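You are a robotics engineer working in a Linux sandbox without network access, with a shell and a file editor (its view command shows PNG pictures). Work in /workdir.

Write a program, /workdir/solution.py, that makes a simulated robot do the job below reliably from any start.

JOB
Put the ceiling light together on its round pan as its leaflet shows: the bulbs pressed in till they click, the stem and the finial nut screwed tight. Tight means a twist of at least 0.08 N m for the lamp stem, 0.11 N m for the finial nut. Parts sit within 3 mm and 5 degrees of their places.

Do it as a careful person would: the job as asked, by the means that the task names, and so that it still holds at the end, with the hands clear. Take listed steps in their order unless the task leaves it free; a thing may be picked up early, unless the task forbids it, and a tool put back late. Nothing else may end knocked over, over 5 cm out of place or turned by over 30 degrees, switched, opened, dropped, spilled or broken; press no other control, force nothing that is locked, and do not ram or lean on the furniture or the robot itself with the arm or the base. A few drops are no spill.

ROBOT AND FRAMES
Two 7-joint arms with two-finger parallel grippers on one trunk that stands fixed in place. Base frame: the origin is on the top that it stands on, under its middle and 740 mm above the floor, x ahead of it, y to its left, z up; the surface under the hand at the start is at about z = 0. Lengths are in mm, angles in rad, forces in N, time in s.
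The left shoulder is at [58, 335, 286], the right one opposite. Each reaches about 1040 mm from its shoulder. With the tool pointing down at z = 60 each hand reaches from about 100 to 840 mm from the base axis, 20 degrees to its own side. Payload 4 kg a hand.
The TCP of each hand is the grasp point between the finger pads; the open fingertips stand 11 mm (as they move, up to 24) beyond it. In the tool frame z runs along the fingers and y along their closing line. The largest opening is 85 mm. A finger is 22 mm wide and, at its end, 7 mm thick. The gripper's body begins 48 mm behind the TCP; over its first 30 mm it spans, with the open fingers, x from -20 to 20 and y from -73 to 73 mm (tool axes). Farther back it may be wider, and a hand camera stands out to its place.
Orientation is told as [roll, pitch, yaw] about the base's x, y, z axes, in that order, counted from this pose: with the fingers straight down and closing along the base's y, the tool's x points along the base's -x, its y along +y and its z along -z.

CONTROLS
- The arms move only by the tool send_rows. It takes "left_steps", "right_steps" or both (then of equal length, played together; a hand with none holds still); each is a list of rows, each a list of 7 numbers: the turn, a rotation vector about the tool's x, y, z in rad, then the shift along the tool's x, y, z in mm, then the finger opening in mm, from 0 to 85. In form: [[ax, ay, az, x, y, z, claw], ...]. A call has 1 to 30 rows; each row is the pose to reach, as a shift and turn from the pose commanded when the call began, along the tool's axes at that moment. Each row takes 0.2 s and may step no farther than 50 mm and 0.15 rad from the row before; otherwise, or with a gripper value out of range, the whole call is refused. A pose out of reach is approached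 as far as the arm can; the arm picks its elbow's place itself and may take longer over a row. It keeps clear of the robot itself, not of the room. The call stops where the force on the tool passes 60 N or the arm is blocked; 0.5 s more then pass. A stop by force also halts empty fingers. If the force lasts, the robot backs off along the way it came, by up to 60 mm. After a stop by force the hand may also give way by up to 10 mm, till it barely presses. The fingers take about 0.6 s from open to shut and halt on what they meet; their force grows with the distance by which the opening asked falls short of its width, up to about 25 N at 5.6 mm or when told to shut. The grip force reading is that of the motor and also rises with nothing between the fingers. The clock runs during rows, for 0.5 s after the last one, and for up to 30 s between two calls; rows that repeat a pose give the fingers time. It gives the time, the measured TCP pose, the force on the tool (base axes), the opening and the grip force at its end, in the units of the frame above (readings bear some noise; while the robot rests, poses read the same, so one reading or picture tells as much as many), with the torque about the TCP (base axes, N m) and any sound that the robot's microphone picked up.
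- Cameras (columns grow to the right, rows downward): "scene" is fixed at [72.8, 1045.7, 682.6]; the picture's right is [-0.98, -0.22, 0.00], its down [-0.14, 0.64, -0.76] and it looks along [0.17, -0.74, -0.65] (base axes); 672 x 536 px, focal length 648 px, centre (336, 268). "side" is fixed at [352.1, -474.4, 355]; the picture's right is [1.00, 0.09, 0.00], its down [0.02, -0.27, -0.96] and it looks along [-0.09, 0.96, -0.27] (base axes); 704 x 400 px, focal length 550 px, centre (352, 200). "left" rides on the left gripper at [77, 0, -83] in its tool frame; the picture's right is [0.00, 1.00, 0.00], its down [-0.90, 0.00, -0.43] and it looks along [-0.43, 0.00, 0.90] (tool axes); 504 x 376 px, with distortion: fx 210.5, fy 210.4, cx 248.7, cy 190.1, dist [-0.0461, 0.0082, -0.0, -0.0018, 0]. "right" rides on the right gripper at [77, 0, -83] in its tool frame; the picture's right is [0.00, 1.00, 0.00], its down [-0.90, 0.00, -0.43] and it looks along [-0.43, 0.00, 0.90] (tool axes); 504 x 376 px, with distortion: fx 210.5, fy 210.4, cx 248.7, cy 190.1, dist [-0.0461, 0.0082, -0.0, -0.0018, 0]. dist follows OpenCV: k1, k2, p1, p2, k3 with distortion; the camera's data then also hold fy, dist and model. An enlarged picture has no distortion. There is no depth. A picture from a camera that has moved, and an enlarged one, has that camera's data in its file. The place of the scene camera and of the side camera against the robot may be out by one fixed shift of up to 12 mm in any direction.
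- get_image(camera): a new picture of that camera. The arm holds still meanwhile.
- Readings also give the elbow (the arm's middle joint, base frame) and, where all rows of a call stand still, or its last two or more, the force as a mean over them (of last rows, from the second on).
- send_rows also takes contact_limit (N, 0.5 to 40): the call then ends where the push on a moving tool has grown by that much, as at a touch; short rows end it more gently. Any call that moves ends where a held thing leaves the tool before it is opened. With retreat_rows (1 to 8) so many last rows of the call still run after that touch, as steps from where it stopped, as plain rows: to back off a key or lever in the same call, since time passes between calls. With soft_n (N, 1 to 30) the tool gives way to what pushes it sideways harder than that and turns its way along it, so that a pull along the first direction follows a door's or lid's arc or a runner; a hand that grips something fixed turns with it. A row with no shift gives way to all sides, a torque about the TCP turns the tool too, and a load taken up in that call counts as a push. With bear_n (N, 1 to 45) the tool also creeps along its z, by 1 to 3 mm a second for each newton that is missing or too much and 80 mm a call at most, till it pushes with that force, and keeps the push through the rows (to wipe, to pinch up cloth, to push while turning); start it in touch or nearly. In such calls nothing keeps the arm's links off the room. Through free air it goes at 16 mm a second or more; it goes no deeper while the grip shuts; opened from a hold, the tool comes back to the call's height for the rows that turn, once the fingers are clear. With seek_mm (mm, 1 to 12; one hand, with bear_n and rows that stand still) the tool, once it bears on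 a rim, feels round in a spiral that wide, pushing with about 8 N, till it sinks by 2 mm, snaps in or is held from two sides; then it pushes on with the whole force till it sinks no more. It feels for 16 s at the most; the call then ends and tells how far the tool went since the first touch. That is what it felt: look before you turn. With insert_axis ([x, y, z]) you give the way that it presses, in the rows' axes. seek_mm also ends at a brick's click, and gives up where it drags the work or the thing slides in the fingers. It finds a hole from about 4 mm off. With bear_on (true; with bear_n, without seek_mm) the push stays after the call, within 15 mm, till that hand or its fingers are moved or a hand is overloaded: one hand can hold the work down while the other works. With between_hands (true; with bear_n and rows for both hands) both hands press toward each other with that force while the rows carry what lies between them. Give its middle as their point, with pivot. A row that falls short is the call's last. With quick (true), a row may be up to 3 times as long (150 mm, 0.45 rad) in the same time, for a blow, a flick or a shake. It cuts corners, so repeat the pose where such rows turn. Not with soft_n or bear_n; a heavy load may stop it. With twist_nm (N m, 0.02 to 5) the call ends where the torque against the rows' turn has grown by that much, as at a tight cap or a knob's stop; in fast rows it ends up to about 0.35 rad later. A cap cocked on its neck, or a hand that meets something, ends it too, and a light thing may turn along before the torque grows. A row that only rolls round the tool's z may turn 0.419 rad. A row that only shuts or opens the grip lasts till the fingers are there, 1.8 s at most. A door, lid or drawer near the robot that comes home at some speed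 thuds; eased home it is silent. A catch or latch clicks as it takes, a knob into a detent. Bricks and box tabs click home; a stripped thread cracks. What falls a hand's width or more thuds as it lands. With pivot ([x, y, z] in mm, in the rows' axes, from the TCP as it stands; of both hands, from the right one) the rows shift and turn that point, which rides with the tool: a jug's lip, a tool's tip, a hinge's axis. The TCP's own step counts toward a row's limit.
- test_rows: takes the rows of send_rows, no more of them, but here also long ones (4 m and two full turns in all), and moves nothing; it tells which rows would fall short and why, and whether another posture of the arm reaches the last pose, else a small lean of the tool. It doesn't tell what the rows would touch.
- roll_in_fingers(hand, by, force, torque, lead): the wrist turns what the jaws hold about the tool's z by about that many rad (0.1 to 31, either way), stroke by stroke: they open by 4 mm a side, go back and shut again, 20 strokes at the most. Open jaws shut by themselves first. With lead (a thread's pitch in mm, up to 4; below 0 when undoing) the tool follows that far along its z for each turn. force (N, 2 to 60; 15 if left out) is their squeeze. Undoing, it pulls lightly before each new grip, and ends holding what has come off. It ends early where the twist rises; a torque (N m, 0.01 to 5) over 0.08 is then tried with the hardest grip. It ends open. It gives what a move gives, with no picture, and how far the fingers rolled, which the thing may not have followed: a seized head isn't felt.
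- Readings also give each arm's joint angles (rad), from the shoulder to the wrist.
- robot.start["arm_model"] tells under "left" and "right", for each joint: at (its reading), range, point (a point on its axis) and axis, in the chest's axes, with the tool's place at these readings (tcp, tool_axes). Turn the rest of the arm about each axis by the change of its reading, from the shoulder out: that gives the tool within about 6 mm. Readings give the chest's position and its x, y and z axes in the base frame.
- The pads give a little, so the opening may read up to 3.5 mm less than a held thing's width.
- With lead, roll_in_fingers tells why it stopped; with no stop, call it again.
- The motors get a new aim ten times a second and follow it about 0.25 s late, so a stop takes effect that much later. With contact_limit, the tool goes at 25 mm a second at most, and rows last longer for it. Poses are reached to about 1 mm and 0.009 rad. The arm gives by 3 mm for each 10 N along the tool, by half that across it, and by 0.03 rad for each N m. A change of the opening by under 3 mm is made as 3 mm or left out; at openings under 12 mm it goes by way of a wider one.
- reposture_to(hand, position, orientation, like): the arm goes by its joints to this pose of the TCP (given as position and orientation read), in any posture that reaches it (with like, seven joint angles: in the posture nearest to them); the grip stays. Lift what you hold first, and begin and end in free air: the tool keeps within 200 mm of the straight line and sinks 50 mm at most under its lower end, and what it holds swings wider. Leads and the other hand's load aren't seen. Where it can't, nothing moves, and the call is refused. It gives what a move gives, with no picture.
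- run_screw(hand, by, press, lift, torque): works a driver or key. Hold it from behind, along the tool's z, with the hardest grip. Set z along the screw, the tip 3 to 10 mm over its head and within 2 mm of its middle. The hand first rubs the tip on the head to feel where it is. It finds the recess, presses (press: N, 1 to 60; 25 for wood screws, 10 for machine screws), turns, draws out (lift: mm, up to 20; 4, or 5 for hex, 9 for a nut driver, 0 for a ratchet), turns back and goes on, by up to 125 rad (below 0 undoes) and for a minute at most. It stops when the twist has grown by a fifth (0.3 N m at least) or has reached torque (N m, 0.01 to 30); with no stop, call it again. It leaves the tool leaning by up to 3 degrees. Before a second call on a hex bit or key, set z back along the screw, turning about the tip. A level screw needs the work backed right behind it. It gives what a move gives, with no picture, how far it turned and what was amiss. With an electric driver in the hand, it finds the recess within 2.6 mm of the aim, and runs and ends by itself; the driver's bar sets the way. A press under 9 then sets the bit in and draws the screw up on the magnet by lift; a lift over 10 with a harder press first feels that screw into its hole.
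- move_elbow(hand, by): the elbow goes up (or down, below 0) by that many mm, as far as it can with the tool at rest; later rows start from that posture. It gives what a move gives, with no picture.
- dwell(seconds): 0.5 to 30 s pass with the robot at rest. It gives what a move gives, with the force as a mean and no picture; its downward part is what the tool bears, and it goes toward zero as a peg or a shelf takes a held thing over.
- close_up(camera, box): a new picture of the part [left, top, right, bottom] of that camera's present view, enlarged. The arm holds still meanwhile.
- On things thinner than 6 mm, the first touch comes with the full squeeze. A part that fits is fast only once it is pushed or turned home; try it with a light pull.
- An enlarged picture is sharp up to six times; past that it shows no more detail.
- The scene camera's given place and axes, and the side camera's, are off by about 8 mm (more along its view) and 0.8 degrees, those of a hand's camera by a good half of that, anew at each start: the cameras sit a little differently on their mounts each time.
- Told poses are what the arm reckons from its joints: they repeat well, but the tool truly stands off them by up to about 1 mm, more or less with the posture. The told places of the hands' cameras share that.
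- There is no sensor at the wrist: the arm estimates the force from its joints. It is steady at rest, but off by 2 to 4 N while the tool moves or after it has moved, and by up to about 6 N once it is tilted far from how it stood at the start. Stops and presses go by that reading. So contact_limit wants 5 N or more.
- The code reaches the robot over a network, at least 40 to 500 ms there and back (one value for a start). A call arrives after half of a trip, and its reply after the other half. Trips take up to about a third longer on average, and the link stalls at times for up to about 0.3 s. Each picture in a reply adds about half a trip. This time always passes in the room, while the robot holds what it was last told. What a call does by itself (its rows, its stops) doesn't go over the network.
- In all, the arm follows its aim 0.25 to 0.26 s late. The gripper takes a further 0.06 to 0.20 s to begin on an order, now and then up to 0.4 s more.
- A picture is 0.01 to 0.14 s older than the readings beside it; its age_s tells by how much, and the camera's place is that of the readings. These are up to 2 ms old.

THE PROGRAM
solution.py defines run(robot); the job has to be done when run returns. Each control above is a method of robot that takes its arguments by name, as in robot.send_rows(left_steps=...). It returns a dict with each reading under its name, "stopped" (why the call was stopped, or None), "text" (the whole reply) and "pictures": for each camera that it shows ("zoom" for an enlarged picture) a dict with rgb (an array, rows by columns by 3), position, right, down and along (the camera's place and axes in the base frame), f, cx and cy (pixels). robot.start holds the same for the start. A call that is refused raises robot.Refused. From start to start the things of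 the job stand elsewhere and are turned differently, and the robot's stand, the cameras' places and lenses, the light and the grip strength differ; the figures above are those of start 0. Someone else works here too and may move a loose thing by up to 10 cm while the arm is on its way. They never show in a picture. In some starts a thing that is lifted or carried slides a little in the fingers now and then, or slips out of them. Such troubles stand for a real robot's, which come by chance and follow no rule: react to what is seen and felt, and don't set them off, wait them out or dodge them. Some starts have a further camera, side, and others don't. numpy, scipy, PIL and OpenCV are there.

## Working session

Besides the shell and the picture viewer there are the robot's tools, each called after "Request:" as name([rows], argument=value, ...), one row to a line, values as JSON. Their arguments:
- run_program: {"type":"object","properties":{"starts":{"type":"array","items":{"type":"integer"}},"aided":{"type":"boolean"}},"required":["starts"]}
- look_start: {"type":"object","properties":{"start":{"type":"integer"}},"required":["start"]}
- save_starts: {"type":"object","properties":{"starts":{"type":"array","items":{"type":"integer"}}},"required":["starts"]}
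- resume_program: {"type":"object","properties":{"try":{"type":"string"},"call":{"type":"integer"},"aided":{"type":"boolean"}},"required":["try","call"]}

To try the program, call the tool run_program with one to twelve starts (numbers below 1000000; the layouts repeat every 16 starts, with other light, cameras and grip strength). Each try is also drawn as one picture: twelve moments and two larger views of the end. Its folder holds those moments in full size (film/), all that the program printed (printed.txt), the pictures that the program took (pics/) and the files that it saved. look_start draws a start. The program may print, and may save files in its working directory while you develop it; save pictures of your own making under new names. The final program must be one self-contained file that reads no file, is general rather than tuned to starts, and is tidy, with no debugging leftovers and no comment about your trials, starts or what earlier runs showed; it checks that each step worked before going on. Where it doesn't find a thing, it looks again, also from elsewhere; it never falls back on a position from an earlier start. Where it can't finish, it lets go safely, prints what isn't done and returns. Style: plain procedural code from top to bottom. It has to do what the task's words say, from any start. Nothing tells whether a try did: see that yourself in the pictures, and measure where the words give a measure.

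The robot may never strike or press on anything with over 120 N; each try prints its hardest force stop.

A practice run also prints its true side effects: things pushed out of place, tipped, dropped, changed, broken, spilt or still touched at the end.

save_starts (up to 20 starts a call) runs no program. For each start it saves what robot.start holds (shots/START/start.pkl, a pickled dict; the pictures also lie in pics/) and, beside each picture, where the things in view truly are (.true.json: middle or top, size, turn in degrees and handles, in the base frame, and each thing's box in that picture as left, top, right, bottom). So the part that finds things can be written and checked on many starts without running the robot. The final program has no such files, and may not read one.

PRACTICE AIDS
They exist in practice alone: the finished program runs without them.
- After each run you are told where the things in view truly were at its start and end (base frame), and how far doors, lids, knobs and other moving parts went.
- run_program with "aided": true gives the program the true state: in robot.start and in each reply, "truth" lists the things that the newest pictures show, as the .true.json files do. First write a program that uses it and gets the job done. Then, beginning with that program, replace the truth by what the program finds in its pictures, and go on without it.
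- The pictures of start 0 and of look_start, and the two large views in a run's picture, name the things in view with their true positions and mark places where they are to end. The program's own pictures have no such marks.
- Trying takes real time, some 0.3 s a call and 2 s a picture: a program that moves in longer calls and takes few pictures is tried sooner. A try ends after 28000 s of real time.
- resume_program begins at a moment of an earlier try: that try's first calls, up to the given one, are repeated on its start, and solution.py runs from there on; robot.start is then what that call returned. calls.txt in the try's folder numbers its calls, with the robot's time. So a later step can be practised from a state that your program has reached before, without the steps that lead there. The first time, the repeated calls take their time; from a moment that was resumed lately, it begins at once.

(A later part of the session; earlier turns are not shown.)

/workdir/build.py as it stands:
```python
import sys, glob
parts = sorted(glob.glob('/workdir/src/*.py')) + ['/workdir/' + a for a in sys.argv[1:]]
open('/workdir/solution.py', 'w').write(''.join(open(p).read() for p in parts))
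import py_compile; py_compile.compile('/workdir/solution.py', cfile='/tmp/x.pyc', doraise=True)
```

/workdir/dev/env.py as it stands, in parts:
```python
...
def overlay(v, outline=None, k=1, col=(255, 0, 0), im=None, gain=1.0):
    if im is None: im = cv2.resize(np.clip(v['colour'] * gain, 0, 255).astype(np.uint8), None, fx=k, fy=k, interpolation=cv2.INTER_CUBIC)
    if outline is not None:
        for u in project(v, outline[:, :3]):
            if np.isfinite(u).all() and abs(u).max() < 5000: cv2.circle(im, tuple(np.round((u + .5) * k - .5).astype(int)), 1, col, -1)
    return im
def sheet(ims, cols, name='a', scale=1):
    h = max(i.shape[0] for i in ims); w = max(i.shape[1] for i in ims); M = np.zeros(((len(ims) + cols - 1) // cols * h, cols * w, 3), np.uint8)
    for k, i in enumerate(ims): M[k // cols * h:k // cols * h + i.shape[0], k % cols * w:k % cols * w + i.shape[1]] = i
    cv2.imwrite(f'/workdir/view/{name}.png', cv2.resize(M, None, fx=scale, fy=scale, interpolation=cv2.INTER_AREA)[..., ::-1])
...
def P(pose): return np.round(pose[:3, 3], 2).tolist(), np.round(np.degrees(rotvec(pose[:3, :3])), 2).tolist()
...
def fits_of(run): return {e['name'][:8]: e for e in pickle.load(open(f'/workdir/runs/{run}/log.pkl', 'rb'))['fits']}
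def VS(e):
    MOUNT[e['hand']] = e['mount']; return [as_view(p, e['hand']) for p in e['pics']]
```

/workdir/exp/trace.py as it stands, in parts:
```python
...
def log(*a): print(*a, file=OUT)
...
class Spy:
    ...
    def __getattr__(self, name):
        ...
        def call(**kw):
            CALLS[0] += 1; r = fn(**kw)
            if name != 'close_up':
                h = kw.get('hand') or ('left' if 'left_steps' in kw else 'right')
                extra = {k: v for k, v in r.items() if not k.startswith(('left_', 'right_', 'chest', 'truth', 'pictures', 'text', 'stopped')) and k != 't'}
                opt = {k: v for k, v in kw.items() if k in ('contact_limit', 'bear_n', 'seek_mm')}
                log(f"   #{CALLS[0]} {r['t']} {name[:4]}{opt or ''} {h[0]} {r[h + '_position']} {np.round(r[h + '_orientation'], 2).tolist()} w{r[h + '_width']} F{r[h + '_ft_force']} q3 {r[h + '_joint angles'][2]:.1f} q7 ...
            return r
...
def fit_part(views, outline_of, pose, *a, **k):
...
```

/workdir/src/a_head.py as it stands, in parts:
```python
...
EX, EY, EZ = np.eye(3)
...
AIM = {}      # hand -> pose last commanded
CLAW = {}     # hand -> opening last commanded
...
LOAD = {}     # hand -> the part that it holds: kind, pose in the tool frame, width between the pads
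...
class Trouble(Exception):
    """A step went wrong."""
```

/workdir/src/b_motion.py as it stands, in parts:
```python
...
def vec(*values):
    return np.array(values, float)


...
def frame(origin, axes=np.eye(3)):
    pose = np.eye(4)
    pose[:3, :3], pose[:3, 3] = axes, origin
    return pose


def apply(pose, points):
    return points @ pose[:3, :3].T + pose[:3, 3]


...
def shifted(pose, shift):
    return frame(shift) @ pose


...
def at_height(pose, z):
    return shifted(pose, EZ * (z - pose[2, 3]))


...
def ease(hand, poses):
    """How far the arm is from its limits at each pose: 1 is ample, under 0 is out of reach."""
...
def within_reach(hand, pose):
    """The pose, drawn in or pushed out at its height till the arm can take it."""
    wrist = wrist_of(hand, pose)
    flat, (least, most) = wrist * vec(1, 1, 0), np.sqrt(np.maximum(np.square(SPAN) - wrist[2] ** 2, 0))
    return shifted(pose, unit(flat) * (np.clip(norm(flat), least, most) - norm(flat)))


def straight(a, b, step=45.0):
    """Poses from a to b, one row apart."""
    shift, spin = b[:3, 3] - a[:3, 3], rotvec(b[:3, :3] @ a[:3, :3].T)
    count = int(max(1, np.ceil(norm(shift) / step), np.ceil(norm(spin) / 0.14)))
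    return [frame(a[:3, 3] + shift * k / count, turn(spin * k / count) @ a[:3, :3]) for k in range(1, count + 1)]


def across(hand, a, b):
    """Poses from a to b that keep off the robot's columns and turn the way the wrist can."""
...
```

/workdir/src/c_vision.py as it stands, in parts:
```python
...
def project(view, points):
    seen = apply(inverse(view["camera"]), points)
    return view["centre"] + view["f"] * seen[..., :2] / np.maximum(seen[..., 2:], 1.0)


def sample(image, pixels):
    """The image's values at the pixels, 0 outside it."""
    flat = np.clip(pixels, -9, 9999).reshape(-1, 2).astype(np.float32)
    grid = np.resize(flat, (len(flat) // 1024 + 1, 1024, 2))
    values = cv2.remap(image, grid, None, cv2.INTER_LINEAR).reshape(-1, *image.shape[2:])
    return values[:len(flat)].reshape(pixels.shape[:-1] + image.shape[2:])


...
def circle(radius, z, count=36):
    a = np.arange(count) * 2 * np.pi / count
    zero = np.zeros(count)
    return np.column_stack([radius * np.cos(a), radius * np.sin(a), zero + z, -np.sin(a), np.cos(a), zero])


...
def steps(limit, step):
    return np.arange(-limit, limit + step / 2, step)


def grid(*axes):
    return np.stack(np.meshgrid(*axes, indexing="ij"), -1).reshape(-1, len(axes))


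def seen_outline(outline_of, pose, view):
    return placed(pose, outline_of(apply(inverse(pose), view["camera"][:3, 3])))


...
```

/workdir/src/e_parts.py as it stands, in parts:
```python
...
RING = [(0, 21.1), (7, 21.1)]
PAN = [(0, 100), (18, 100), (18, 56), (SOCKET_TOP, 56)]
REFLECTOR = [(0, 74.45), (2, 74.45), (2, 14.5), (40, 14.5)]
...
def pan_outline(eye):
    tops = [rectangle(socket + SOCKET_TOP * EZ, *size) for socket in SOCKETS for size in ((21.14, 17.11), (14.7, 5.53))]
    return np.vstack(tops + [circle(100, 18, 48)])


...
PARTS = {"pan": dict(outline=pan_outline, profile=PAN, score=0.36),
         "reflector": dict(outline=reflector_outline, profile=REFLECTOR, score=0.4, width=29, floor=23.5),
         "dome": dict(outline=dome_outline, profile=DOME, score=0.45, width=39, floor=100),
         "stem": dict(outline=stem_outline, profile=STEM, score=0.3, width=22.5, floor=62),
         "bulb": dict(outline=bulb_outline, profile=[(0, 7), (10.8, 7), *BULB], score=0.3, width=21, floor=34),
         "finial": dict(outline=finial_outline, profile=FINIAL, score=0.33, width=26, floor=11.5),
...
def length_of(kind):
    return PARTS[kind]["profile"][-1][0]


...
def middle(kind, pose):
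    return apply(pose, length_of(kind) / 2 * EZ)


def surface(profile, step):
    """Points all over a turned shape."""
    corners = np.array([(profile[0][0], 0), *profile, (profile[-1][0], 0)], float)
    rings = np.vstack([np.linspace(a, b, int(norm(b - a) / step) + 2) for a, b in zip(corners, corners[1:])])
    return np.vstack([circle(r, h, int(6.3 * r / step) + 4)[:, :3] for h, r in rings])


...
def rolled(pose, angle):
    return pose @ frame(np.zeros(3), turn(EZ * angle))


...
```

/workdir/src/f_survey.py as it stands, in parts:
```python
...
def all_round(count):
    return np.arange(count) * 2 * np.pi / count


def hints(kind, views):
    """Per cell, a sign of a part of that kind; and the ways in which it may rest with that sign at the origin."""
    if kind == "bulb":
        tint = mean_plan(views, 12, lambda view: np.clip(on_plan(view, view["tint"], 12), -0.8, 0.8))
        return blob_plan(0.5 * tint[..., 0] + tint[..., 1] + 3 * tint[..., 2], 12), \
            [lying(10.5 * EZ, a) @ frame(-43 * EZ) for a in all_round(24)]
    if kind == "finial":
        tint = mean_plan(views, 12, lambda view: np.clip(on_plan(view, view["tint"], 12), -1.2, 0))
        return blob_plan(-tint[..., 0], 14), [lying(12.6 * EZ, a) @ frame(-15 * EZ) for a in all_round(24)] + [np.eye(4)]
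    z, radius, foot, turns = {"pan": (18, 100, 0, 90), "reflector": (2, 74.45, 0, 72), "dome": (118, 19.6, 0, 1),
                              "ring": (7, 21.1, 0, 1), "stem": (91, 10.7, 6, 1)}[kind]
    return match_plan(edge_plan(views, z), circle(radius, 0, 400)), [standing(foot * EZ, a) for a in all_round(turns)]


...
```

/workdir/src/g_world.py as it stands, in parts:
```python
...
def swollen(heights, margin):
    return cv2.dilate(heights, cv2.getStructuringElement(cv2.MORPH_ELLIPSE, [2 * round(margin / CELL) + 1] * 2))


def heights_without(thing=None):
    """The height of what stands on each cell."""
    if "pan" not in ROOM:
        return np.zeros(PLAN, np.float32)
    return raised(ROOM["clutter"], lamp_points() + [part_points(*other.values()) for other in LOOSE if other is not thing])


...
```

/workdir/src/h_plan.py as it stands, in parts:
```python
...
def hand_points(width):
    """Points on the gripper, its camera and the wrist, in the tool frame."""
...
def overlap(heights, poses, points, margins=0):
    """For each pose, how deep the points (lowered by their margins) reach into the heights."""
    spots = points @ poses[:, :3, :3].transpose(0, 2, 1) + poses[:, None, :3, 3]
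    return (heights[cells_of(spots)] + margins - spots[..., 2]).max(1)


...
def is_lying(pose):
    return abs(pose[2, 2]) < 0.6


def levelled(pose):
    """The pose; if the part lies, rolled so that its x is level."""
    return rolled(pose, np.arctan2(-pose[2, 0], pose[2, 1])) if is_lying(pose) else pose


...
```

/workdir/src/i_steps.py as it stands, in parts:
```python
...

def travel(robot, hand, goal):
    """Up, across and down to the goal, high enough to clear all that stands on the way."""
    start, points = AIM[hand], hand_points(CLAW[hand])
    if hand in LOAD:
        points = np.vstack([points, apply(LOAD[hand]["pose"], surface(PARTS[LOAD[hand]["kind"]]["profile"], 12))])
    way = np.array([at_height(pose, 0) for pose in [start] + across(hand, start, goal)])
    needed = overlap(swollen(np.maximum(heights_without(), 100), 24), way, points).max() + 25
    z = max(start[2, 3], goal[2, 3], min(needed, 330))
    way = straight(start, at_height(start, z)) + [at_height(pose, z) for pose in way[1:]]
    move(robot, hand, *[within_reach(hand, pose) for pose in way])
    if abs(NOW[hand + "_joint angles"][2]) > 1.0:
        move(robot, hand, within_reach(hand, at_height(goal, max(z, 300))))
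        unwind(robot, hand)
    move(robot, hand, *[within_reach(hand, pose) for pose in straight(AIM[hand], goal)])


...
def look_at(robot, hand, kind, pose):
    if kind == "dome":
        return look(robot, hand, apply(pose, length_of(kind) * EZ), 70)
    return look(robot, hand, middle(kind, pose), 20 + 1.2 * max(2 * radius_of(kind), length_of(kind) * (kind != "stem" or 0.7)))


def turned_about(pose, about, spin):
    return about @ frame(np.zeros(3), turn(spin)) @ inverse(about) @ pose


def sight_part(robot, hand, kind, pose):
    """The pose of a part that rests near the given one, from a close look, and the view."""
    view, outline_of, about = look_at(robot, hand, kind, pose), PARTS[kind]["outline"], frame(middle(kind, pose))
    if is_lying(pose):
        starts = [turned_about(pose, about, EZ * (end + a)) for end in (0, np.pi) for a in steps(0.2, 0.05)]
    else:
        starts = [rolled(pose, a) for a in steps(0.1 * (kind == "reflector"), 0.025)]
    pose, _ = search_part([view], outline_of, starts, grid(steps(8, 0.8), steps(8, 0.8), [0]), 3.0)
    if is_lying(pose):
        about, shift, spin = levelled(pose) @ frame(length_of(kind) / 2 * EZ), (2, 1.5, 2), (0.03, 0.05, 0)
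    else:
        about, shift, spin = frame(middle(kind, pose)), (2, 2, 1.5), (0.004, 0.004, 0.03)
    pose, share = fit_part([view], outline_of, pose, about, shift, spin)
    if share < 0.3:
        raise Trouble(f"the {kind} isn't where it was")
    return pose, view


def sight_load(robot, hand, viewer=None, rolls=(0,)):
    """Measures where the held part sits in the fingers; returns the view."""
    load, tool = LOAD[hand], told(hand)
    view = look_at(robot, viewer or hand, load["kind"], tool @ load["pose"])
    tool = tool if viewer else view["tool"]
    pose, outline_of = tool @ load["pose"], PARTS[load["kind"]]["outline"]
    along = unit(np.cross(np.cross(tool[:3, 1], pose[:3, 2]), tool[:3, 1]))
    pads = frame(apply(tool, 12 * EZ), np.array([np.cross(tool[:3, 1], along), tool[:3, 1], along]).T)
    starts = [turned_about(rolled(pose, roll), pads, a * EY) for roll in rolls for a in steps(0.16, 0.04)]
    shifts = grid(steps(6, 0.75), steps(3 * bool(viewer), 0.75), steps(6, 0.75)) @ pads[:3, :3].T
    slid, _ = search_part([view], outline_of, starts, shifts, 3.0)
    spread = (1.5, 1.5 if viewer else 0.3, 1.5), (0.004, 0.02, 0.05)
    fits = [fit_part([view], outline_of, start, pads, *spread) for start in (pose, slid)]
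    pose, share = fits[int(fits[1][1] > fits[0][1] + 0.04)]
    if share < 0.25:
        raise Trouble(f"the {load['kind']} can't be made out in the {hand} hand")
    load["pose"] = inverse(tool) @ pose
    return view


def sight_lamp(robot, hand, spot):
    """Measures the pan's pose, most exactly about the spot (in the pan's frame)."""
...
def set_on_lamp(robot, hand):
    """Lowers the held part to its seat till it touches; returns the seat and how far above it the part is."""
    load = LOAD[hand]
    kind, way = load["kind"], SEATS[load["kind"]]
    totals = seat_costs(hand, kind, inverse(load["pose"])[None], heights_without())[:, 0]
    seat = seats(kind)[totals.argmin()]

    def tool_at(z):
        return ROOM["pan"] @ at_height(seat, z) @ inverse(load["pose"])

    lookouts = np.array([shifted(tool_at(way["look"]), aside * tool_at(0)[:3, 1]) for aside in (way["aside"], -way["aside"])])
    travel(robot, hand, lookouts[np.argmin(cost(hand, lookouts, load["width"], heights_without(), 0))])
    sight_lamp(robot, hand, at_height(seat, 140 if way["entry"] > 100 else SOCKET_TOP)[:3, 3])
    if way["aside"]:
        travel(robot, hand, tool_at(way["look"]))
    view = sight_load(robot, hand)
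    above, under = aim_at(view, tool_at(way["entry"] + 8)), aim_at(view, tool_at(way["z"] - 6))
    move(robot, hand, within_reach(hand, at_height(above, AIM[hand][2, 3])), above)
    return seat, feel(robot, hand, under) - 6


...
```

View /workdir/view/a.png

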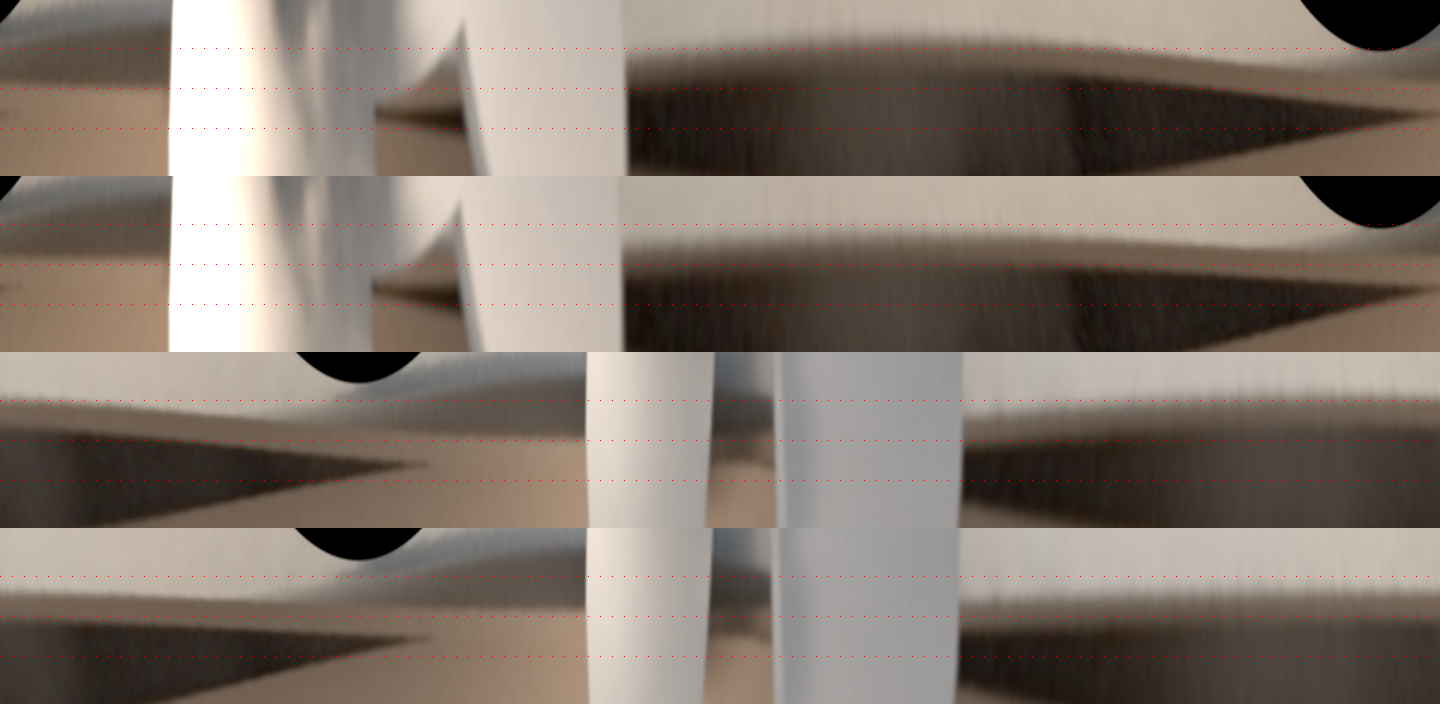

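```bash
cd /workdir && python3 - <<'E'
def sub(p, *pairs):
    p = '/workdir/' + p; s = open(p).read()
    for a, b in zip(pairs[::2], pairs[1::2]):
        assert a in s, (p, a); s = s.replace(a, b)
    open(p, 'w').write(s)
open('/workdir/dev/ed.py', 'w').write('''def sub(p, *pairs):
    p = '/workdir/' + p; s = open(p).read()
    for a, b in zip(pairs[::2], pairs[1::2]):
        assert a in s, (p, a); s = s.replace(a, b)
    open(p, 'w').write(s)
def between(p, a, b, new):
    p = '/workdir/' + p; s = open(p).read(); i = s.index(a); j = s.index(b, i) if b else len(s)
    open(p, 'w').write(s[:i] + new + s[j:])
''')
exec(open('/workdir/dev/ed.py').read())
sub('src/e_parts.py', 'PAN = [(0, 100), (18, 100), (18, 56)', 'PAN = [(0, 100), (19.7, 96.3), (19.7, 56)', '[circle(100, 18, 48)]', '[circle(96.3, 19.7, 60)]')
sub('src/f_survey.py', '"pan": (18, 100, 0, 90)', '"pan": (19.7, 96.3, 0, 90)')
sub('exp/trace.py', "('left_', 'right_', 'chest'", "('left_', 'right_', 'left joints', 'right joints', 'chest'")
between('src/i_steps.py', 'def travel', '    way = straight(start', '''def lift_needed(hand, poses, heights):
    """For each pose, how much higher the hand and its load must be to pass well clear of the heights."""
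    points = hand_points(CLAW[hand])
    if hand in LOAD:
        points = np.vstack([points, apply(LOAD[hand]["pose"], surface(PARTS[LOAD[hand]["kind"]]["profile"], 12))])
    return np.maximum(overlap(swollen(heights, 24), poses, points) + 25, 0)


def travel(robot, hand, goal):
    """Up, across and down to the goal, high enough to clear all that stands on the way."""
    start = AIM[hand]
    way = np.array([at_height(pose, 0) for pose in [start] + across(hand, start, goal)])
    z = max(start[2, 3], goal[2, 3], min(lift_needed(hand, way, np.maximum(heights_without(), 100)).max(), 330))
''')
between('src/i_steps.py', '    lookouts = np.array', '    sight_lamp(robot, hand, at', '''    lookout = tool_at(way["look"])
    if way["aside"]:
        sides = np.array([shifted(lookout, aside * lookout[:3, 1]) for aside in (way["aside"], -way["aside"])])
        lifts = lift_needed(hand, sides, heights_without())
        sides = np.array([within_reach(hand, shifted(side, lift * EZ)) for side, lift in zip(sides, lifts)])
        lookout = sides[np.argmin(lifts / 50 - ease(hand, sides))]
    travel(robot, hand, lookout)
''')
between('src/i_steps.py', 'def sight_part', 'def sight_load', '''def sight_part(robot, hand, kind, pose):
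    """The pose of a part that rests near the given one, from a close look, and the view."""
    view, outline_of, about = look_at(robot, hand, kind, pose), PARTS[kind]["outline"], frame(middle(kind, pose))
    wide, narrow, found = grid(steps(8, 0.8), steps(8, 0.8), [0]), grid(steps(4, 0.8), steps(4, 0.8), [0]), []
    if is_lying(pose):
        for end in (0, np.pi):
            start, _ = search_part([view], outline_of, [turned_about(pose, about, EZ * (end + a)) for a in steps(0.2, 0.05)], wide, 3.0)
            found.append(search_part([view], outline_of, [rolled(start, a) for a in all_round(24)[:12]], narrow, 3.0))
        pose = max(found, key=lambda item: item[1])[0]
        about, shift, spin = levelled(pose) @ frame(length_of(kind) / 2 * EZ), (2, 1.5, 2), (0.03, 0.05, 0.1)
    else:
        pose, _ = search_part([view], outline_of, [rolled(pose, a) for a in steps(0.1 * (kind == "reflector"), 0.025)], wide, 3.0)
        about, shift, spin = frame(middle(kind, pose)), (2, 2, 1.5), (0.004, 0.004, 0.03)
    pose, share = fit_part([view], outline_of, pose, about, shift, spin)
    if share < 0.3:
        raise Trouble(f"the {kind} isn't where it was")
    return pose, view


''')
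E
cat > dev/t.py <<'E'
exec(open('/workdir/dev/env.py').read())
_sp = search_part
def search_part(*a):
    r = _sp(*a); print('   ', round(r[1], 2), end=''); return r
ims = []
for run in ('021_start34', '021_start40'):
    for k, e in fits_of(run).items():
        if 'part' in e['name'] and is_lying(e['pose']):
            v = VS(e)[0]; look_at = lambda *a: v
            p, _ = sight_part(None, None, 'bulb', rolled(e['pose'], 1)); print(P(p)); ims.append(overlay(v, seen_outline(bulb_outline, p, v)))
sheet(ims, 3)
E
time python3 dev/t.py
```

```text
    0.54    0.61    0.48    0.64([450.64, -197.68, 10.63], [25.76, -89.76, 48.12])
    0.56    0.66    0.45    0.66([495.88, -209.97, 7.89], [43.77, -108.6, 128.98])
    0.68    0.77    0.42    0.47([517.0, -272.47, 10.94], [-66.07, -65.66, -41.35])
    0.48    0.55    0.52    0.7([493.03, -239.19, 10.23], [25.06, -87.15, 22.89])
    0.53    0.6    0.55    0.71([297.22, -110.05, 11.05], [-60.51, -73.97, -59.73])
    0.66    0.83    0.46    0.48([297.53, -108.55, 10.4], [-60.43, -74.64, -60.14])
real	0m3.280s
user	0m3.211s
sys	0m0.115s
```

View /workdir/view/a.png

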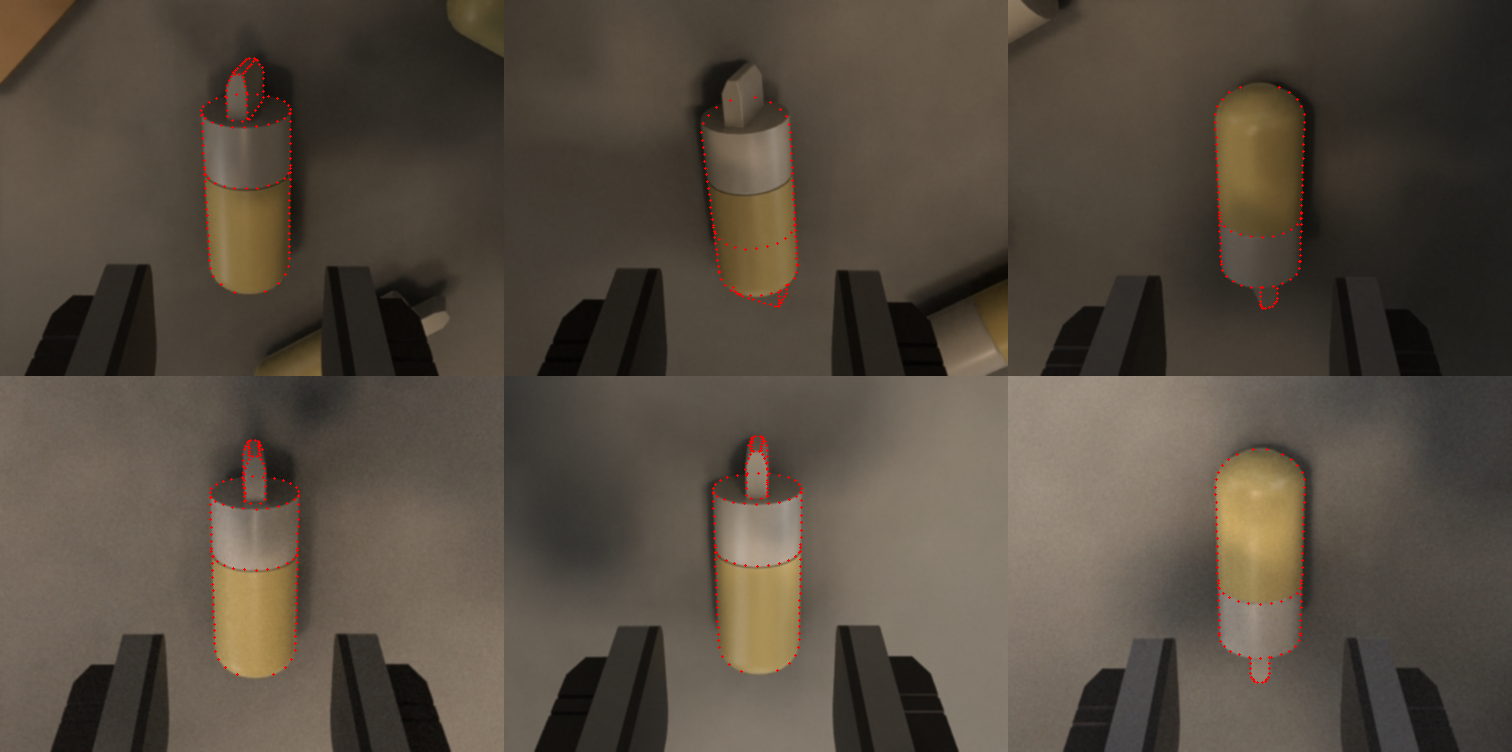

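```bash
cd /workdir && python3 - <<'E'
exec(open('/workdir/dev/ed.py').read())
sub('src/i_steps.py', '''        pose = max(found, key=lambda item: item[1])[0]
''', '''        pose = max(found, key=lambda item: item[1] + (kind == "bulb") * glass_shows(view, item[0]))[0]
''', '''def sight_part(''', '''def glass_shows(view, pose):
    """How much yellower the picture is at a bulb's glass than at its cap."""
    cap, glass = np.log(sample(view["colour"], project(view, apply(pose, np.outer((17, 42), EZ)))) + 4) @ vec(0, 1, -1)
    return glass - cap


def sight_part(''')
E
python3 dev/t.py; python3 build.py exp/trace.py
```

```text
    0.54    0.61    0.48    0.64([450.64, -197.68, 10.63], [25.76, -89.76, 48.12])
    0.56    0.66    0.45    0.66([516.8, -273.78, 10.7], [-65.39, -65.39, -41.85])
    0.68    0.77    0.42    0.47([517.0, -272.47, 10.94], [-66.07, -65.66, -41.35])
    0.48    0.55    0.52    0.7([493.03, -239.19, 10.23], [25.06, -87.15, 22.89])
    0.53    0.6    0.55    0.71([297.22, -110.05, 11.05], [-60.51, -73.97, -59.73])
    0.66    0.83    0.46    0.48([297.53, -108.55, 10.4], [-60.43, -74.64, -60.14])
```

Request:
run_program(starts=[34,40,35,44])

```text
start 34: the program ran to its end; ended at 398 s after 174 calls; force stops 0; side effects: light bulb1 is still touched; picture: runs/022_start34/film.png
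truly, at the start (base frame, mm): lamp pan middle [227.0, 103.0, 15.0], turned 10.0 degrees; reflector middle [209.0, -188.0, 20.0], turned 179.0 degrees; dome shade middle [276.0, 356.0, 59.0], turned 154.0 degrees; trim ring middle [430.0, 359.0, 4.0], turned 88.0 degrees; light bulb middle [412.0, -280.0, 11.0], turned 81.0 degrees; light bulb middle [508.0, -245.0, 11.0], turned 19.0 degrees; light bulb middle [430.0, -220.0, 11.0], turned 137.0 degrees; lamp stem middle [442.0, 30.0, 68.0], turned -94.0 degrees; finial nut middle [410.0, 124.0, 13.0], turned -22.0 degrees; leaflet middle [619.0, 110.0, 133.0], turned -90.0 degrees; bulb block middle [420.0, -90.0, 9.0], turned -90.0 degrees; stem block middle [442.0, 30.0, 13.0], turned -94.0 degrees; sign post middle [355.0, -320.0, 47.0], turned -90.0 degrees; ball cap middle [270.0, -325.0, 18.0], turned -90.0 degrees; zero tile middle [359.0, -408.0, 38.0], turned -90.0 degrees
truly, at the end (base frame, mm): lamp pan middle [227.0, 102.0, 15.0], turned 10.0 degrees; reflector middle [227.0, 102.0, 28.0], turned 9.0 degrees; dome shade middle [276.0, 356.0, 59.0], turned 154.0 degrees; trim ring middle [430.0, 359.0, 4.0], turned 88.0 degrees; light bulb middle [258.0, 127.0, 92.0], turned -170.0 degrees; light bulb middle [508.0, -245.0, 11.0], turned 19.0 degrees; light bulb middle [234.0, 60.0, 50.0], turned -172.0 degrees; lamp stem middle [442.0, 30.0, 68.0], turned -94.0 degrees; finial nut middle [410.0, 124.0, 13.0], turned -22.0 degrees; stem block middle [442.0, 30.0, 13.0], turned -94.0 degrees; bulb block middle [420.0, -90.0, 9.0], turned -90.0 degrees; three tile middle [359.0, -720.0, 38.0], turned -90.0 degrees; zero tile middle [359.0, -668.0, 38.0], turned -90.0 degrees; six tile middle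 [359.0, -772.0, 38.0], turned -90.0 degrees; two tile middle [359.0, -616.0, 38.0], turned -90.0 degrees; sign plinth middle [250.0, -590.0, 19.0], turned -90.0 degrees
    return _nx.concatenate(arrs, 0, dtype=dtype, casting=casting)
           ~~~~~~~~~~~~~~~^^^^^^^^^^^^^^^^^^^^^^^^^^^^^^^^^^^^^^^
ValueError: need at least one array to concatenate

start 40: the program ran to its end; ended at 175 s after 102 calls; force stops 0; side effects: light reflector is still touched; picture: runs/022_start40/film.png
truly, at the start (base frame, mm): lamp pan middle [263.0, 149.0, 15.0], turned -89.0 degrees; dome shade middle [276.0, 365.0, 59.0], turned -173.0 degrees; trim ring middle [472.0, 382.0, 4.0], turned 91.0 degrees; light bulb middle [333.0, -242.0, 11.0], turned -156.0 degrees; light bulb middle [467.0, -255.0, 11.0], turned -67.0 degrees; light bulb middle [290.0, -80.0, 11.0], turned 24.0 degrees; lamp stem middle [444.0, 40.0, 68.0], turned -85.0 degrees; finial nut middle [449.0, 277.0, 13.0], turned -38.0 degrees; leaflet middle [614.0, 58.0, 133.0], turned -90.0 degrees; bulb block middle [420.0, -90.0, 9.0], turned -90.0 degrees; stem block middle [444.0, 40.0, 13.0], turned -85.0 degrees; sign post middle [355.0, -320.0, 47.0], turned -90.0 degrees; ball cap middle [270.0, -325.0, 18.0], turned -90.0 degrees; zero tile middle [359.0, -408.0, 38.0], turned -90.0 degrees
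truly, at the end (base frame, mm): lamp pan middle [263.0, 149.0, 15.0], turned -89.0 degrees; reflector middle [264.0, 149.0, 50.0], turned -89.0 degrees; dome shade middle [276.0, 365.0, 59.0], turned -173.0 degrees; trim ring middle [472.0, 382.0, 4.0], turned 91.0 degrees; light bulb middle [333.0, -242.0, 11.0], turned -156.0 degrees; light bulb middle [467.0, -255.0, 11.0], turned -67.0 degrees; light bulb middle [290.0, -80.0, 11.0], turned 24.0 degrees; lamp stem middle [444.0, 40.0, 68.0], turned -85.0 degrees; finial nut middle [449.0, 277.0, 13.0], turned -38.0 degrees; stem block middle [444.0, 40.0, 13.0], turned -85.0 degrees; bulb block middle [420.0, -90.0, 9.0], turned -90.0 degrees; three tile middle [359.0, -720.0, 38.0], turned -90.0 degrees; zero tile middle [359.0, -668.0, 38.0], turned -90.0 degrees; six tile middle [359.0, -772.0, 38.0], turned -90.0 degrees; two tile middle [359.0, -616.0, 38.0], turned -90.0 degrees; sign plinth middle [250.0, -590.0, 19.0], turned -90.0 degrees
CRASH ~~~~~^^^^^^^^^^^^^^^^^^^^^^^^^^^
  File "solution.py", line 1308, in call
    try: out = fn(*a, **k)
               ~~^^^^^^^^^
  File "solution.py", line 1214, in fit_load
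    raise Trouble(f"the {kind} didn't go down into its place")
<run_path>.Trouble: the reflector didn't go down into its place

start 35: the program ran to its end; ended at 241 s after 133 calls; force stops 0; side effects: light bulb3 is still touched; picture: runs/022_start35/film.png
truly, at the start (base frame, mm): lamp pan middle [305.0, 10.0, 15.0], turned -90.0 degrees; reflector middle [247.0, -223.0, 20.0], turned -16.0 degrees; dome shade middle [384.0, 291.0, 59.0], turned -177.0 degrees; trim ring middle [477.0, 119.0, 4.0], turned -113.0 degrees; light bulb middle [465.0, -106.0, 11.0], turned 38.0 degrees; light bulb middle [382.0, -358.0, 11.0], turned -110.0 degrees; light bulb middle [368.0, -152.0, 11.0], turned 169.0 degrees; lamp stem middle [473.0, 1.0, 68.0], turned -97.0 degrees; finial nut middle [395.0, 148.0, 13.0], turned 59.0 degrees; leaflet middle [616.0, 0.0, 133.0], turned -90.0 degrees; bulb block middle [420.0, -190.0, 9.0], turned -90.0 degrees; stem block middle [473.0, 1.0, 13.0], turned -97.0 degrees; sign post middle [355.0, -420.0, 47.0], turned -90.0 degrees
truly, at the end (base frame, mm): lamp pan middle [305.0, 10.0, 15.0], turned -90.0 degrees; reflector middle [306.0, 10.0, 28.0], turned -90.0 degrees; dome shade middle [384.0, 291.0, 59.0], turned -177.0 degrees; trim ring middle [477.0, 119.0, 4.0], turned -113.0 degrees; light bulb middle [465.0, -106.0, 11.0], turned 38.0 degrees; light bulb middle [382.0, -358.0, 11.0], turned -110.0 degrees; light bulb middle [328.0, -26.0, 58.0], turned 84.0 degrees; lamp stem middle [473.0, 1.0, 68.0], turned -97.0 degrees; finial nut middle [395.0, 148.0, 13.0], turned 59.0 degrees; stem block middle [473.0, 1.0, 13.0], turned -97.0 degrees; bulb block middle [420.0, -190.0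, 9.0], turned -90.0 degrees; leaflet middle [616.0, 0.0, 133.0], turned -90.0 degrees; sign post middle [355.0, -420.0, 47.0], turned -90.0 degrees; ball cap middle [270.0, -425.0, 18.0], turned -90.0 degrees
CRASH   ~~~~~~~~^^^^^^^^^^^^^^^^^^^^^^^^^^^
  File "solution.py", line 1308, in call
    try: out = fn(*a, **k)
               ~~^^^^^^^^^
  File "solution.py", line 1214, in fit_load
    raise Trouble(f"the {kind} didn't go down into its place")
<run_path>.Trouble: the bulb didn't go down into its place

start 44: the program ran to its end; ended at 401 s after 188 calls; force stops 0; side effects: light rack is still touched; picture: runs/022_start44/film.png
truly, at the start (base frame, mm): lamp pan middle [310.0, 33.0, 15.0], turned -86.0 degrees; reflector middle [211.0, -233.0, 20.0], turned 1.0 degrees; dome shade middle [305.0, 266.0, 59.0], turned -13.0 degrees; trim ring middle [469.0, 43.0, 4.0], turned -82.0 degrees; light bulb middle [364.0, -162.0, 11.0], turned 178.0 degrees; light bulb middle [443.0, -331.0, 11.0], turned 126.0 degrees; light bulb middle [477.0, -119.0, 11.0], turned -43.0 degrees; lamp stem middle [478.0, -30.0, 68.0], turned -101.0 degrees; finial nut middle [468.0, 147.0, 13.0], turned -31.0 degrees; bulb block middle [412.0, -171.0, 9.0], turned -92.0 degrees; stem block middle [478.0, -30.0, 13.0], turned -101.0 degrees; leaflet middle [619.0, 10.0, 133.0], turned -90.0 degrees; sign post middle [355.0, -420.0, 47.0], turned -90.0 degrees
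truly, at the end (base frame, mm): lamp pan middle [311.0, 33.0, 15.0], turned -85.0 degrees; reflector middle [311.0, 33.0, 28.0], turned -85.0 degrees; dome shade middle [305.0, 266.0, 59.0], turned -13.0 degrees; trim ring middle [469.0, 43.0, 4.0], turned -82.0 degrees; light bulb middle [364.0, -162.0, 11.0], turned 178.0 degrees; light bulb middle [335.0, -2.0, 50.0], turned -84.0 degrees; light bulb middle [329.0, 72.0, 50.0], turned -84.0 degrees; lamp stem middle [478.0, -30.0, 68.0], turned -101.0 degrees; finial nut middle [468.0, 147.0, 13.0], turned -31.0 degrees; bulb block middle [412.0, -171.0, 9.0], turned -92.0 degrees; stem block middle [478.0, -30.0, 13.0], turned -101.0 degrees; sign post middle [355.0, -420.0, 47.0], turned -90.0 degrees; ball cap middle [270.0, -425.0, 18.0], turned -90.0 degrees; two tile middle [360.0, -716.0, 38.0], turned -90.0 degrees; dollar tile middle [360.0, -664.0, 38.0], turned -90.0 degrees; leaflet middle [619.0, 10.0, 133.0], turned -90.0 degrees
CRASH ^^^^^
  File "solution.py", line 1308, in call
    try: out = fn(*a, **k)
               ~~^^^^^^^^^
  File "solution.py", line 1115, in pick
    raise Trouble(f"the {hand} hand met something on its way down to the {kind}")
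<run_path>.Trouble: the left hand met something on its way down to the bulb
```

```bash
cd /workdir; sed -n '/== fit_load/,$p' runs/022_start40/log.txt | cut -c1-180 | grep -v '^  File\|^    [a-z~ ]*[~^(]' | head -24; echo; sed -n '/== pick ..bulb/,$p' runs/022_start35/log.txt | cut -c1-180 | head -62; echo; grep -v "^   #" runs/022_start44/log.txt | tail -42 | head -14 | cut -c1-180; grep "^   #" runs/022_start44/log.txt | tail -5 | cut -c1-180; tail -22 runs/022_start34/log.txt | grep File
```

```text
== fit_load ['left'] after call 90
   #91 161.9 send l [259.6, -15.4, 184.2] [0.05, -0.08, 2.65] w28.8 F[-0.5, 0.3, -1.0] q3 0.9 q7 -0.0  
   #92 163.2 send l [265.5, 8.9, 183.8] [-0.0, -0.12, -3.14] w28.8 F[0.0, -0.7, -1.2] q3 1.0 q7 -0.4  
   #93 164.4 send l [265.2, 9.9, 300.2] [0.0, -0.12, -3.14] w28.8 F[0.0, 0.0, -0.7] q3 1.1 q7 -0.5  
   #94 168.0 repo l [265.7, 9.7, 300.0] [-0.0, -0.12, -3.13] w28.8 F[-0.4, -0.4, -0.7] q3 0.0 q7 -0.9  
   #95 169.4 send l [265.6, 9.5, 148.3] [-0.0, -0.12, -3.13] w28.8 F[0.4, 1.3, -0.9] q3 -0.0 q7 -0.9  
      fit f096_001_sight_lamp share 0.88 [262.9, 149.8, -0.4] [0.1, 0.0, -89.5] moved [-0.5, 0.3, -0.8]
      fit f097_002_sight_lamp share 0.70 [262.8, 149.9, -0.4] [0.1, 0.1, -89.5] moved [-0.1, 0.1, 0.0]
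   #98 171.7 send l [263.5, 150.3, 172.9] [-0.0, -0.12, -3.14] w28.8 F[0.2, -0.9, -0.2] q3 0.0 q7 -0.6  
   #99 172.4 send l [263.2, 149.5, 147.3] [-0.0, -0.12, -3.14] w28.8 F[0.2, 0.0, -0.7] q3 0.0 q7 -0.6  
      fit f100_003_sight_load share 0.88 [263.2, 149.6, 99.6] [-0.2, 0.0, -90.2] moved [0.3, -0.2, 0.3]
      fit f100_004_sight_load share 0.88 [263.3, 149.6, 99.6] [-0.2, 0.0, -90.2] moved [-0.4, -0.2, -0.4]
      rel [5.4, 0.2, 47.4] [-123.4, -124.3, 7.8]
   #101 173.9 send l [262.9, 149.9, 85.7] [-0.01, -0.12, -3.12] w28.8 F[-0.3, 0.8, -0.2] q3 0.0 q7 -0.5  
   #102 175.4 send{'contact_limit': 6} l [263.5, 149.5, 77.6] [-0.01, -0.12, -3.12] w28.8 F[-0.3, -0.1, 1.0] q3 0.0 q7 -0.5 stopped in row 5 (left hand): touch 
   high 21.9
!! TROUBLE in fit_load: the reflector didn't go down into its place
Traceback (most recent call last):
<run_path>.Trouble: the reflector didn't go down into its place


== pick ['bulb'] after call 102
   plan bulb [412.2, -366.9, 10.4] [59.0, -81.5, -83.1]: cost 3.20 left width 21.0 spot [ 325. -266.]
   plan bulb [443.5, -84.7, 10.6] [83.7, 37.6, 37.9]: cost 3.60 right width 60.8 spot [154. 155.]
   plan bulb [367.2, -180.8, 10.0] [4.1, 124.1, 126.6]: cost 1.23 left width 21.0 spot None
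   #103 183.5 send l [305.3, 9.2, 125.6] [-0.0, 0.01, 1.57] w28.9 F[1.1, 0.6, -1.5] q3 -0.2 q7 0.5  
   #104 185.5 send l [368.5, -161.1, 146.9] [0.01, -0.03, 1.51] w28.9 F[0.1, 0.6, -0.8] q3 -0.2 q7 0.5  
   #105 186.6 send l [369.2, -160.3, 96.2] [-0.0, -0.02, 1.51] w28.9 F[1.6, -0.1, -1.5] q3 -0.2 q7 0.5  
      fit f106_006_sight_part share 0.93 [366.1, -182.6, 10.8] [-71.4, -68.9, -73.9] moved [-0.3, -0.1, 0.8]
   #107 187.8 send l [367.7, -161.6, 90.9] [-0.0, -0.01, 1.5] w28.9 F[2.5, -1.0, -0.8] q3 -0.2 q7 0.5  
   #108 192.8 send{'contact_limit': 6} l [367.8, -161.8, 25.6] [-0.0, -0.01, 1.5] w28.9 F[1.4, 0.3, 0.0] q3 -0.2 q7 0.5  
   #109 194.2 send l [368.1, -161.4, 25.5] [-0.0, 0.0, 1.5] w20.8 F[1.1, 0.4, -0.8] q3 -0.2 q7 0.5  
   #110 194.9 send l [367.8, -161.1, 70.8] [-0.0, 0.0, 1.5] w20.8 F[1.8, -0.1, -0.8] q3 -0.2 q7 0.5  
== hand_over ['left'] after call 110
   #111 201.7 send l [377.8, -24.9, 239.8] [0.38, -0.56, -2.21] w20.8 F[0.5, -0.6, -3.0] q3 0.0 q7 -0.8  
   #112 203.4 send l [380.0, 0.5, 239.8] [0.01, -0.79, -1.58] w20.8 F[0.3, -0.2, -2.3] q3 0.1 q7 -1.0  
   #113 204.2 send l [379.8, 0.2, 239.8] [0.01, -0.79, -1.58] w20.8 F[0.2, -0.2, -2.2] q3 0.1 q7 -1.0  
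      fit f114_007_sight_load share 0.68 [380.0, 4.3, 214.7] [35.2, -34.2, 82.8] moved [-0.0, -0.3, 0.2]
      fit f114_008_sight_load share 0.68 [380.0, 4.1, 214.7] [35.1, -34.1, 82.8] moved [-0.0, 2.3, 0.6]
      rel [20.7, -0.0, 15.3] [-126.2, -2.6, 125.8]
   #115 208.3 send r [259.4, -699.9, 329.1] [-0.0, 0.0, 2.24] w35.6 F[0.3, -0.2, 0.5] q3 -0.3 q7 0.1  
   #116 213.4 send r [380.3, -86.5, 331.4] [-0.77, 0.16, -2.99] w35.6 F[-1.1, 0.5, 2.5] q3 -0.8 q7 0.4  
   #117 214.2 send r [379.2, -85.0, 305.2] [-0.77, 0.16, -2.98] w35.6 F[-0.9, 1.2, 3.7] q3 -0.8 q7 0.5  
      fit f118_009_hand_over share 0.82 [379.4, 3.3, 216.0] [36.1, -33.0, 83.4] moved [0.7, -0.3, 1.0]
   #119 215.1 send r [380.7, -62.2, 283.1] [-0.76, 0.14, -2.97] w35.6 F[0.0, -1.0, 3.7] q3 -0.8 q7 0.4  
   #120 218.8 send{'contact_limit': 6} r [380.7, -37.0, 258.2] [-0.76, 0.14, -2.97] w35.6 F[0.9, 0.7, 3.1] q3 -0.8 q7 0.4  
   #121 220.0 send r [380.7, -37.3, 257.6] [-0.76, 0.14, -2.97] w20.8 F[1.0, 0.4, 2.9] q3 -0.8 q7 0.4  
   #122 221.2 send l [379.8, 0.6, 240.1] [0.01, -0.79, -1.58] w29.6 F[0.1, 0.0, -2.4] q3 0.1 q7 -1.0  
   #123 222.2 send l [378.9, 43.9, 282.6] [0.01, -0.79, -1.58] w29.6 F[0.0, -0.5, -3.0] q3 0.1 q7 -1.1  
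      fit f124_010_sight_load share 0.84 [380.1, 5.2, 214.7] [35.4, -33.9, 82.2] moved [0.5, 2.0, -1.3]
      fit f124_011_sight_load share 0.85 [380.1, 5.2, 214.7] [35.4, -33.9, 82.2] moved [-0.1, 1.9, 0.7]
      rel [0.7, -0.4, 60.2] [142.8, -108.5, -1.5]
   #125 232.7 send l [260.1, 700.2, 329.2] [0.0, -0.01, -2.24] w29.6 F[2.0, -0.6, -0.9] q3 0.7 q7 0.4  
   #126 233.4 send l [260.1, 699.6, 329.6] [0.0, -0.0, -2.24] w29.6 F[2.3, -0.6, -0.9] q3 0.7 q7 0.4  
== fit_load ['right'] after call 126
   #127 235.9 send r [328.0, -27.8, 258.5] [0.0, -0.01, -2.87] w20.8 F[0.0, -0.3, 0.6] q3 -0.6 q7 -0.8  
   #128 237.3 send r [327.1, -28.0, 121.2] [0.0, -0.01, -2.87] w20.8 F[-1.4, -1.6, 1.6] q3 -0.5 q7 -0.9  
      fit f129_012_sight_lamp share 0.85 [305.5, 11.4, -0.1] [0.1, -0.0, -90.2] moved [0.5, 0.1, 0.5]
      fit f130_013_sight_lamp share 0.67 [305.2, 11.4, -0.3] [0.1, -0.0, -90.1] moved [-0.3, 0.0, -0.3]
      fit f131_014_sight_load share 0.80 [327.0, -27.3, 60.2] [-1.4, -2.6, 96.5] moved [-0.3, -0.4, -0.7]
      fit f131_015_sight_load share 0.82 [327.0, -27.3, 60.0] [-1.3, -3.0, 91.8] moved [0.1, -0.2, -3.3]
      rel [0.3, -0.1, 60.9] [135.5, -115.4, -4.3]
   #132 239.2 send r [329.5, -25.9, 99.0] [0.01, -0.06, -2.98] w20.8 F[-0.4, 1.5, 0.2] q3 -0.5 q7 -1.0  
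   #133 241.0 send{'contact_limit': 6} r [329.7, -25.8, 87.2] [0.01, -0.06, -2.98] w20.8 F[-0.2, -0.7, 3.7] q3 -0.4 q7 -1.0 stopped in row 6 (right hand): touch 
   high 7.3
!! TROUBLE in fit_load: the bulb didn't go down into its place
Traceback (most recent call last):
  File "solution.py", line 1327, in run
    try: _run(Spy(robot))
         ~~~~^^^^^^^^^^^^
  File "solution.py", line 1262, in run
    fit_load(robot, fetch(robot, kind))
    ~~~~~~~~^^^^^^^^^^^^^^^^^^^^^^^^^^^
  File "solution.py", line 1308, in call
    try: out = fn(*a, **k)
               ~~^^^^^^^^^
  File "solution.py", line 1214, in fit_load
    raise Trouble(f"the {kind} didn't go down into its place")
<run_path>.Trouble: the bulb didn't go down into its place


      fit f142_016_sight_part share 0.85 [328.5, 72.1, 18.7] [0.0, -0.2, -85.7] moved [-0.5, -0.2, 0.1]
== pick ['bulb'] after call 142
   plan bulb [363.6, -192.3, 10.3] [2.4, 126.3, 126.0]: cost 1.23 left width 21.0 spot None
   plan bulb [421.2, -352.4, 10.7] [42.9, 99.2, 100.0]: cost 0.65 right width 21.0 spot None
      fit f150_017_sight_part share 0.92 [419.9, -352.9, 11.1] [-101.8, -42.6, -103.4] moved [-0.5, -0.5, 0.4]
== hand_over ['right'] after call 154
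      fit f159_018_sight_load share 0.72 [379.9, -4.0, 214.7] [-35.4, -36.2, -86.2] moved [-0.1, 0.7, 0.3]
      fit f159_019_sight_load share 0.72 [379.9, -3.9, 214.7] [-35.4, -36.2, -86.2] moved [-0.1, -0.3, 0.3]
      rel [20.4, 0.1, 15.4] [-126.1, -1.9, 127.3]
      fit f163_020_hand_over share 0.77 [379.8, -2.0, 216.9] [-36.9, -34.8, -86.9] moved [0.3, 1.9, 2.0]
      fit f169_021_sight_load share 0.61 [379.9, -4.8, 216.8] [-35.5, -36.0, -85.8] moved [-0.4, -2.2, -0.4]
      fit f169_022_sight_load share 0.84 [380.0, -5.3, 215.3] [-35.4, -36.4, -86.2] moved [0.5, -2.2, 0.8]
      rel [-0.2, 0.6, 61.2] [-126.3, -126.5, 1.9]
== fit_load ['left'] after call 171
   #183 388.4 send l [341.7, -1.9, 149.9] [-0.0, -0.1, -3.04] w30.4 F[0.7, 1.5, -0.3] q3 -0.4 q7 -1.1  
   #184 392.2 send l [364.6, -171.4, 149.4] [0.0, 0.0, 1.53] w30.4 F[0.3, 1.0, -0.3] q3 -0.7 q7 0.2  
   #185 393.6 send l [365.0, -171.0, 94.0] [0.0, 0.0, 1.53] w30.4 F[0.9, -0.9, -0.6] q3 -0.7 q7 0.2  
   #187 395.4 send l [364.3, -171.6, 92.2] [0.0, 0.0, 1.53] w30.4 F[1.2, -0.3, -0.9] q3 -0.7 q7 0.2  
   #188 400.4 send{'contact_limit': 6} l [363.9, -171.7, 35.8] [-0.0, -0.0, 1.54] w30.4 F[1.3, -0.2, 1.3] q3 -0.6 q7 0.2 stopped in row 21 (left hand): touch 
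  File "solution.py", line 351, in search_part
  File "solution.py", line 341, in seen_outline
  File "solution.py", line 1069, in <lambda>
  File "solution.py", line 725, in seen_of
  File "solution.py", line 499, in bulb_outline
  File "solution.py", line 495, in blade_outline
```

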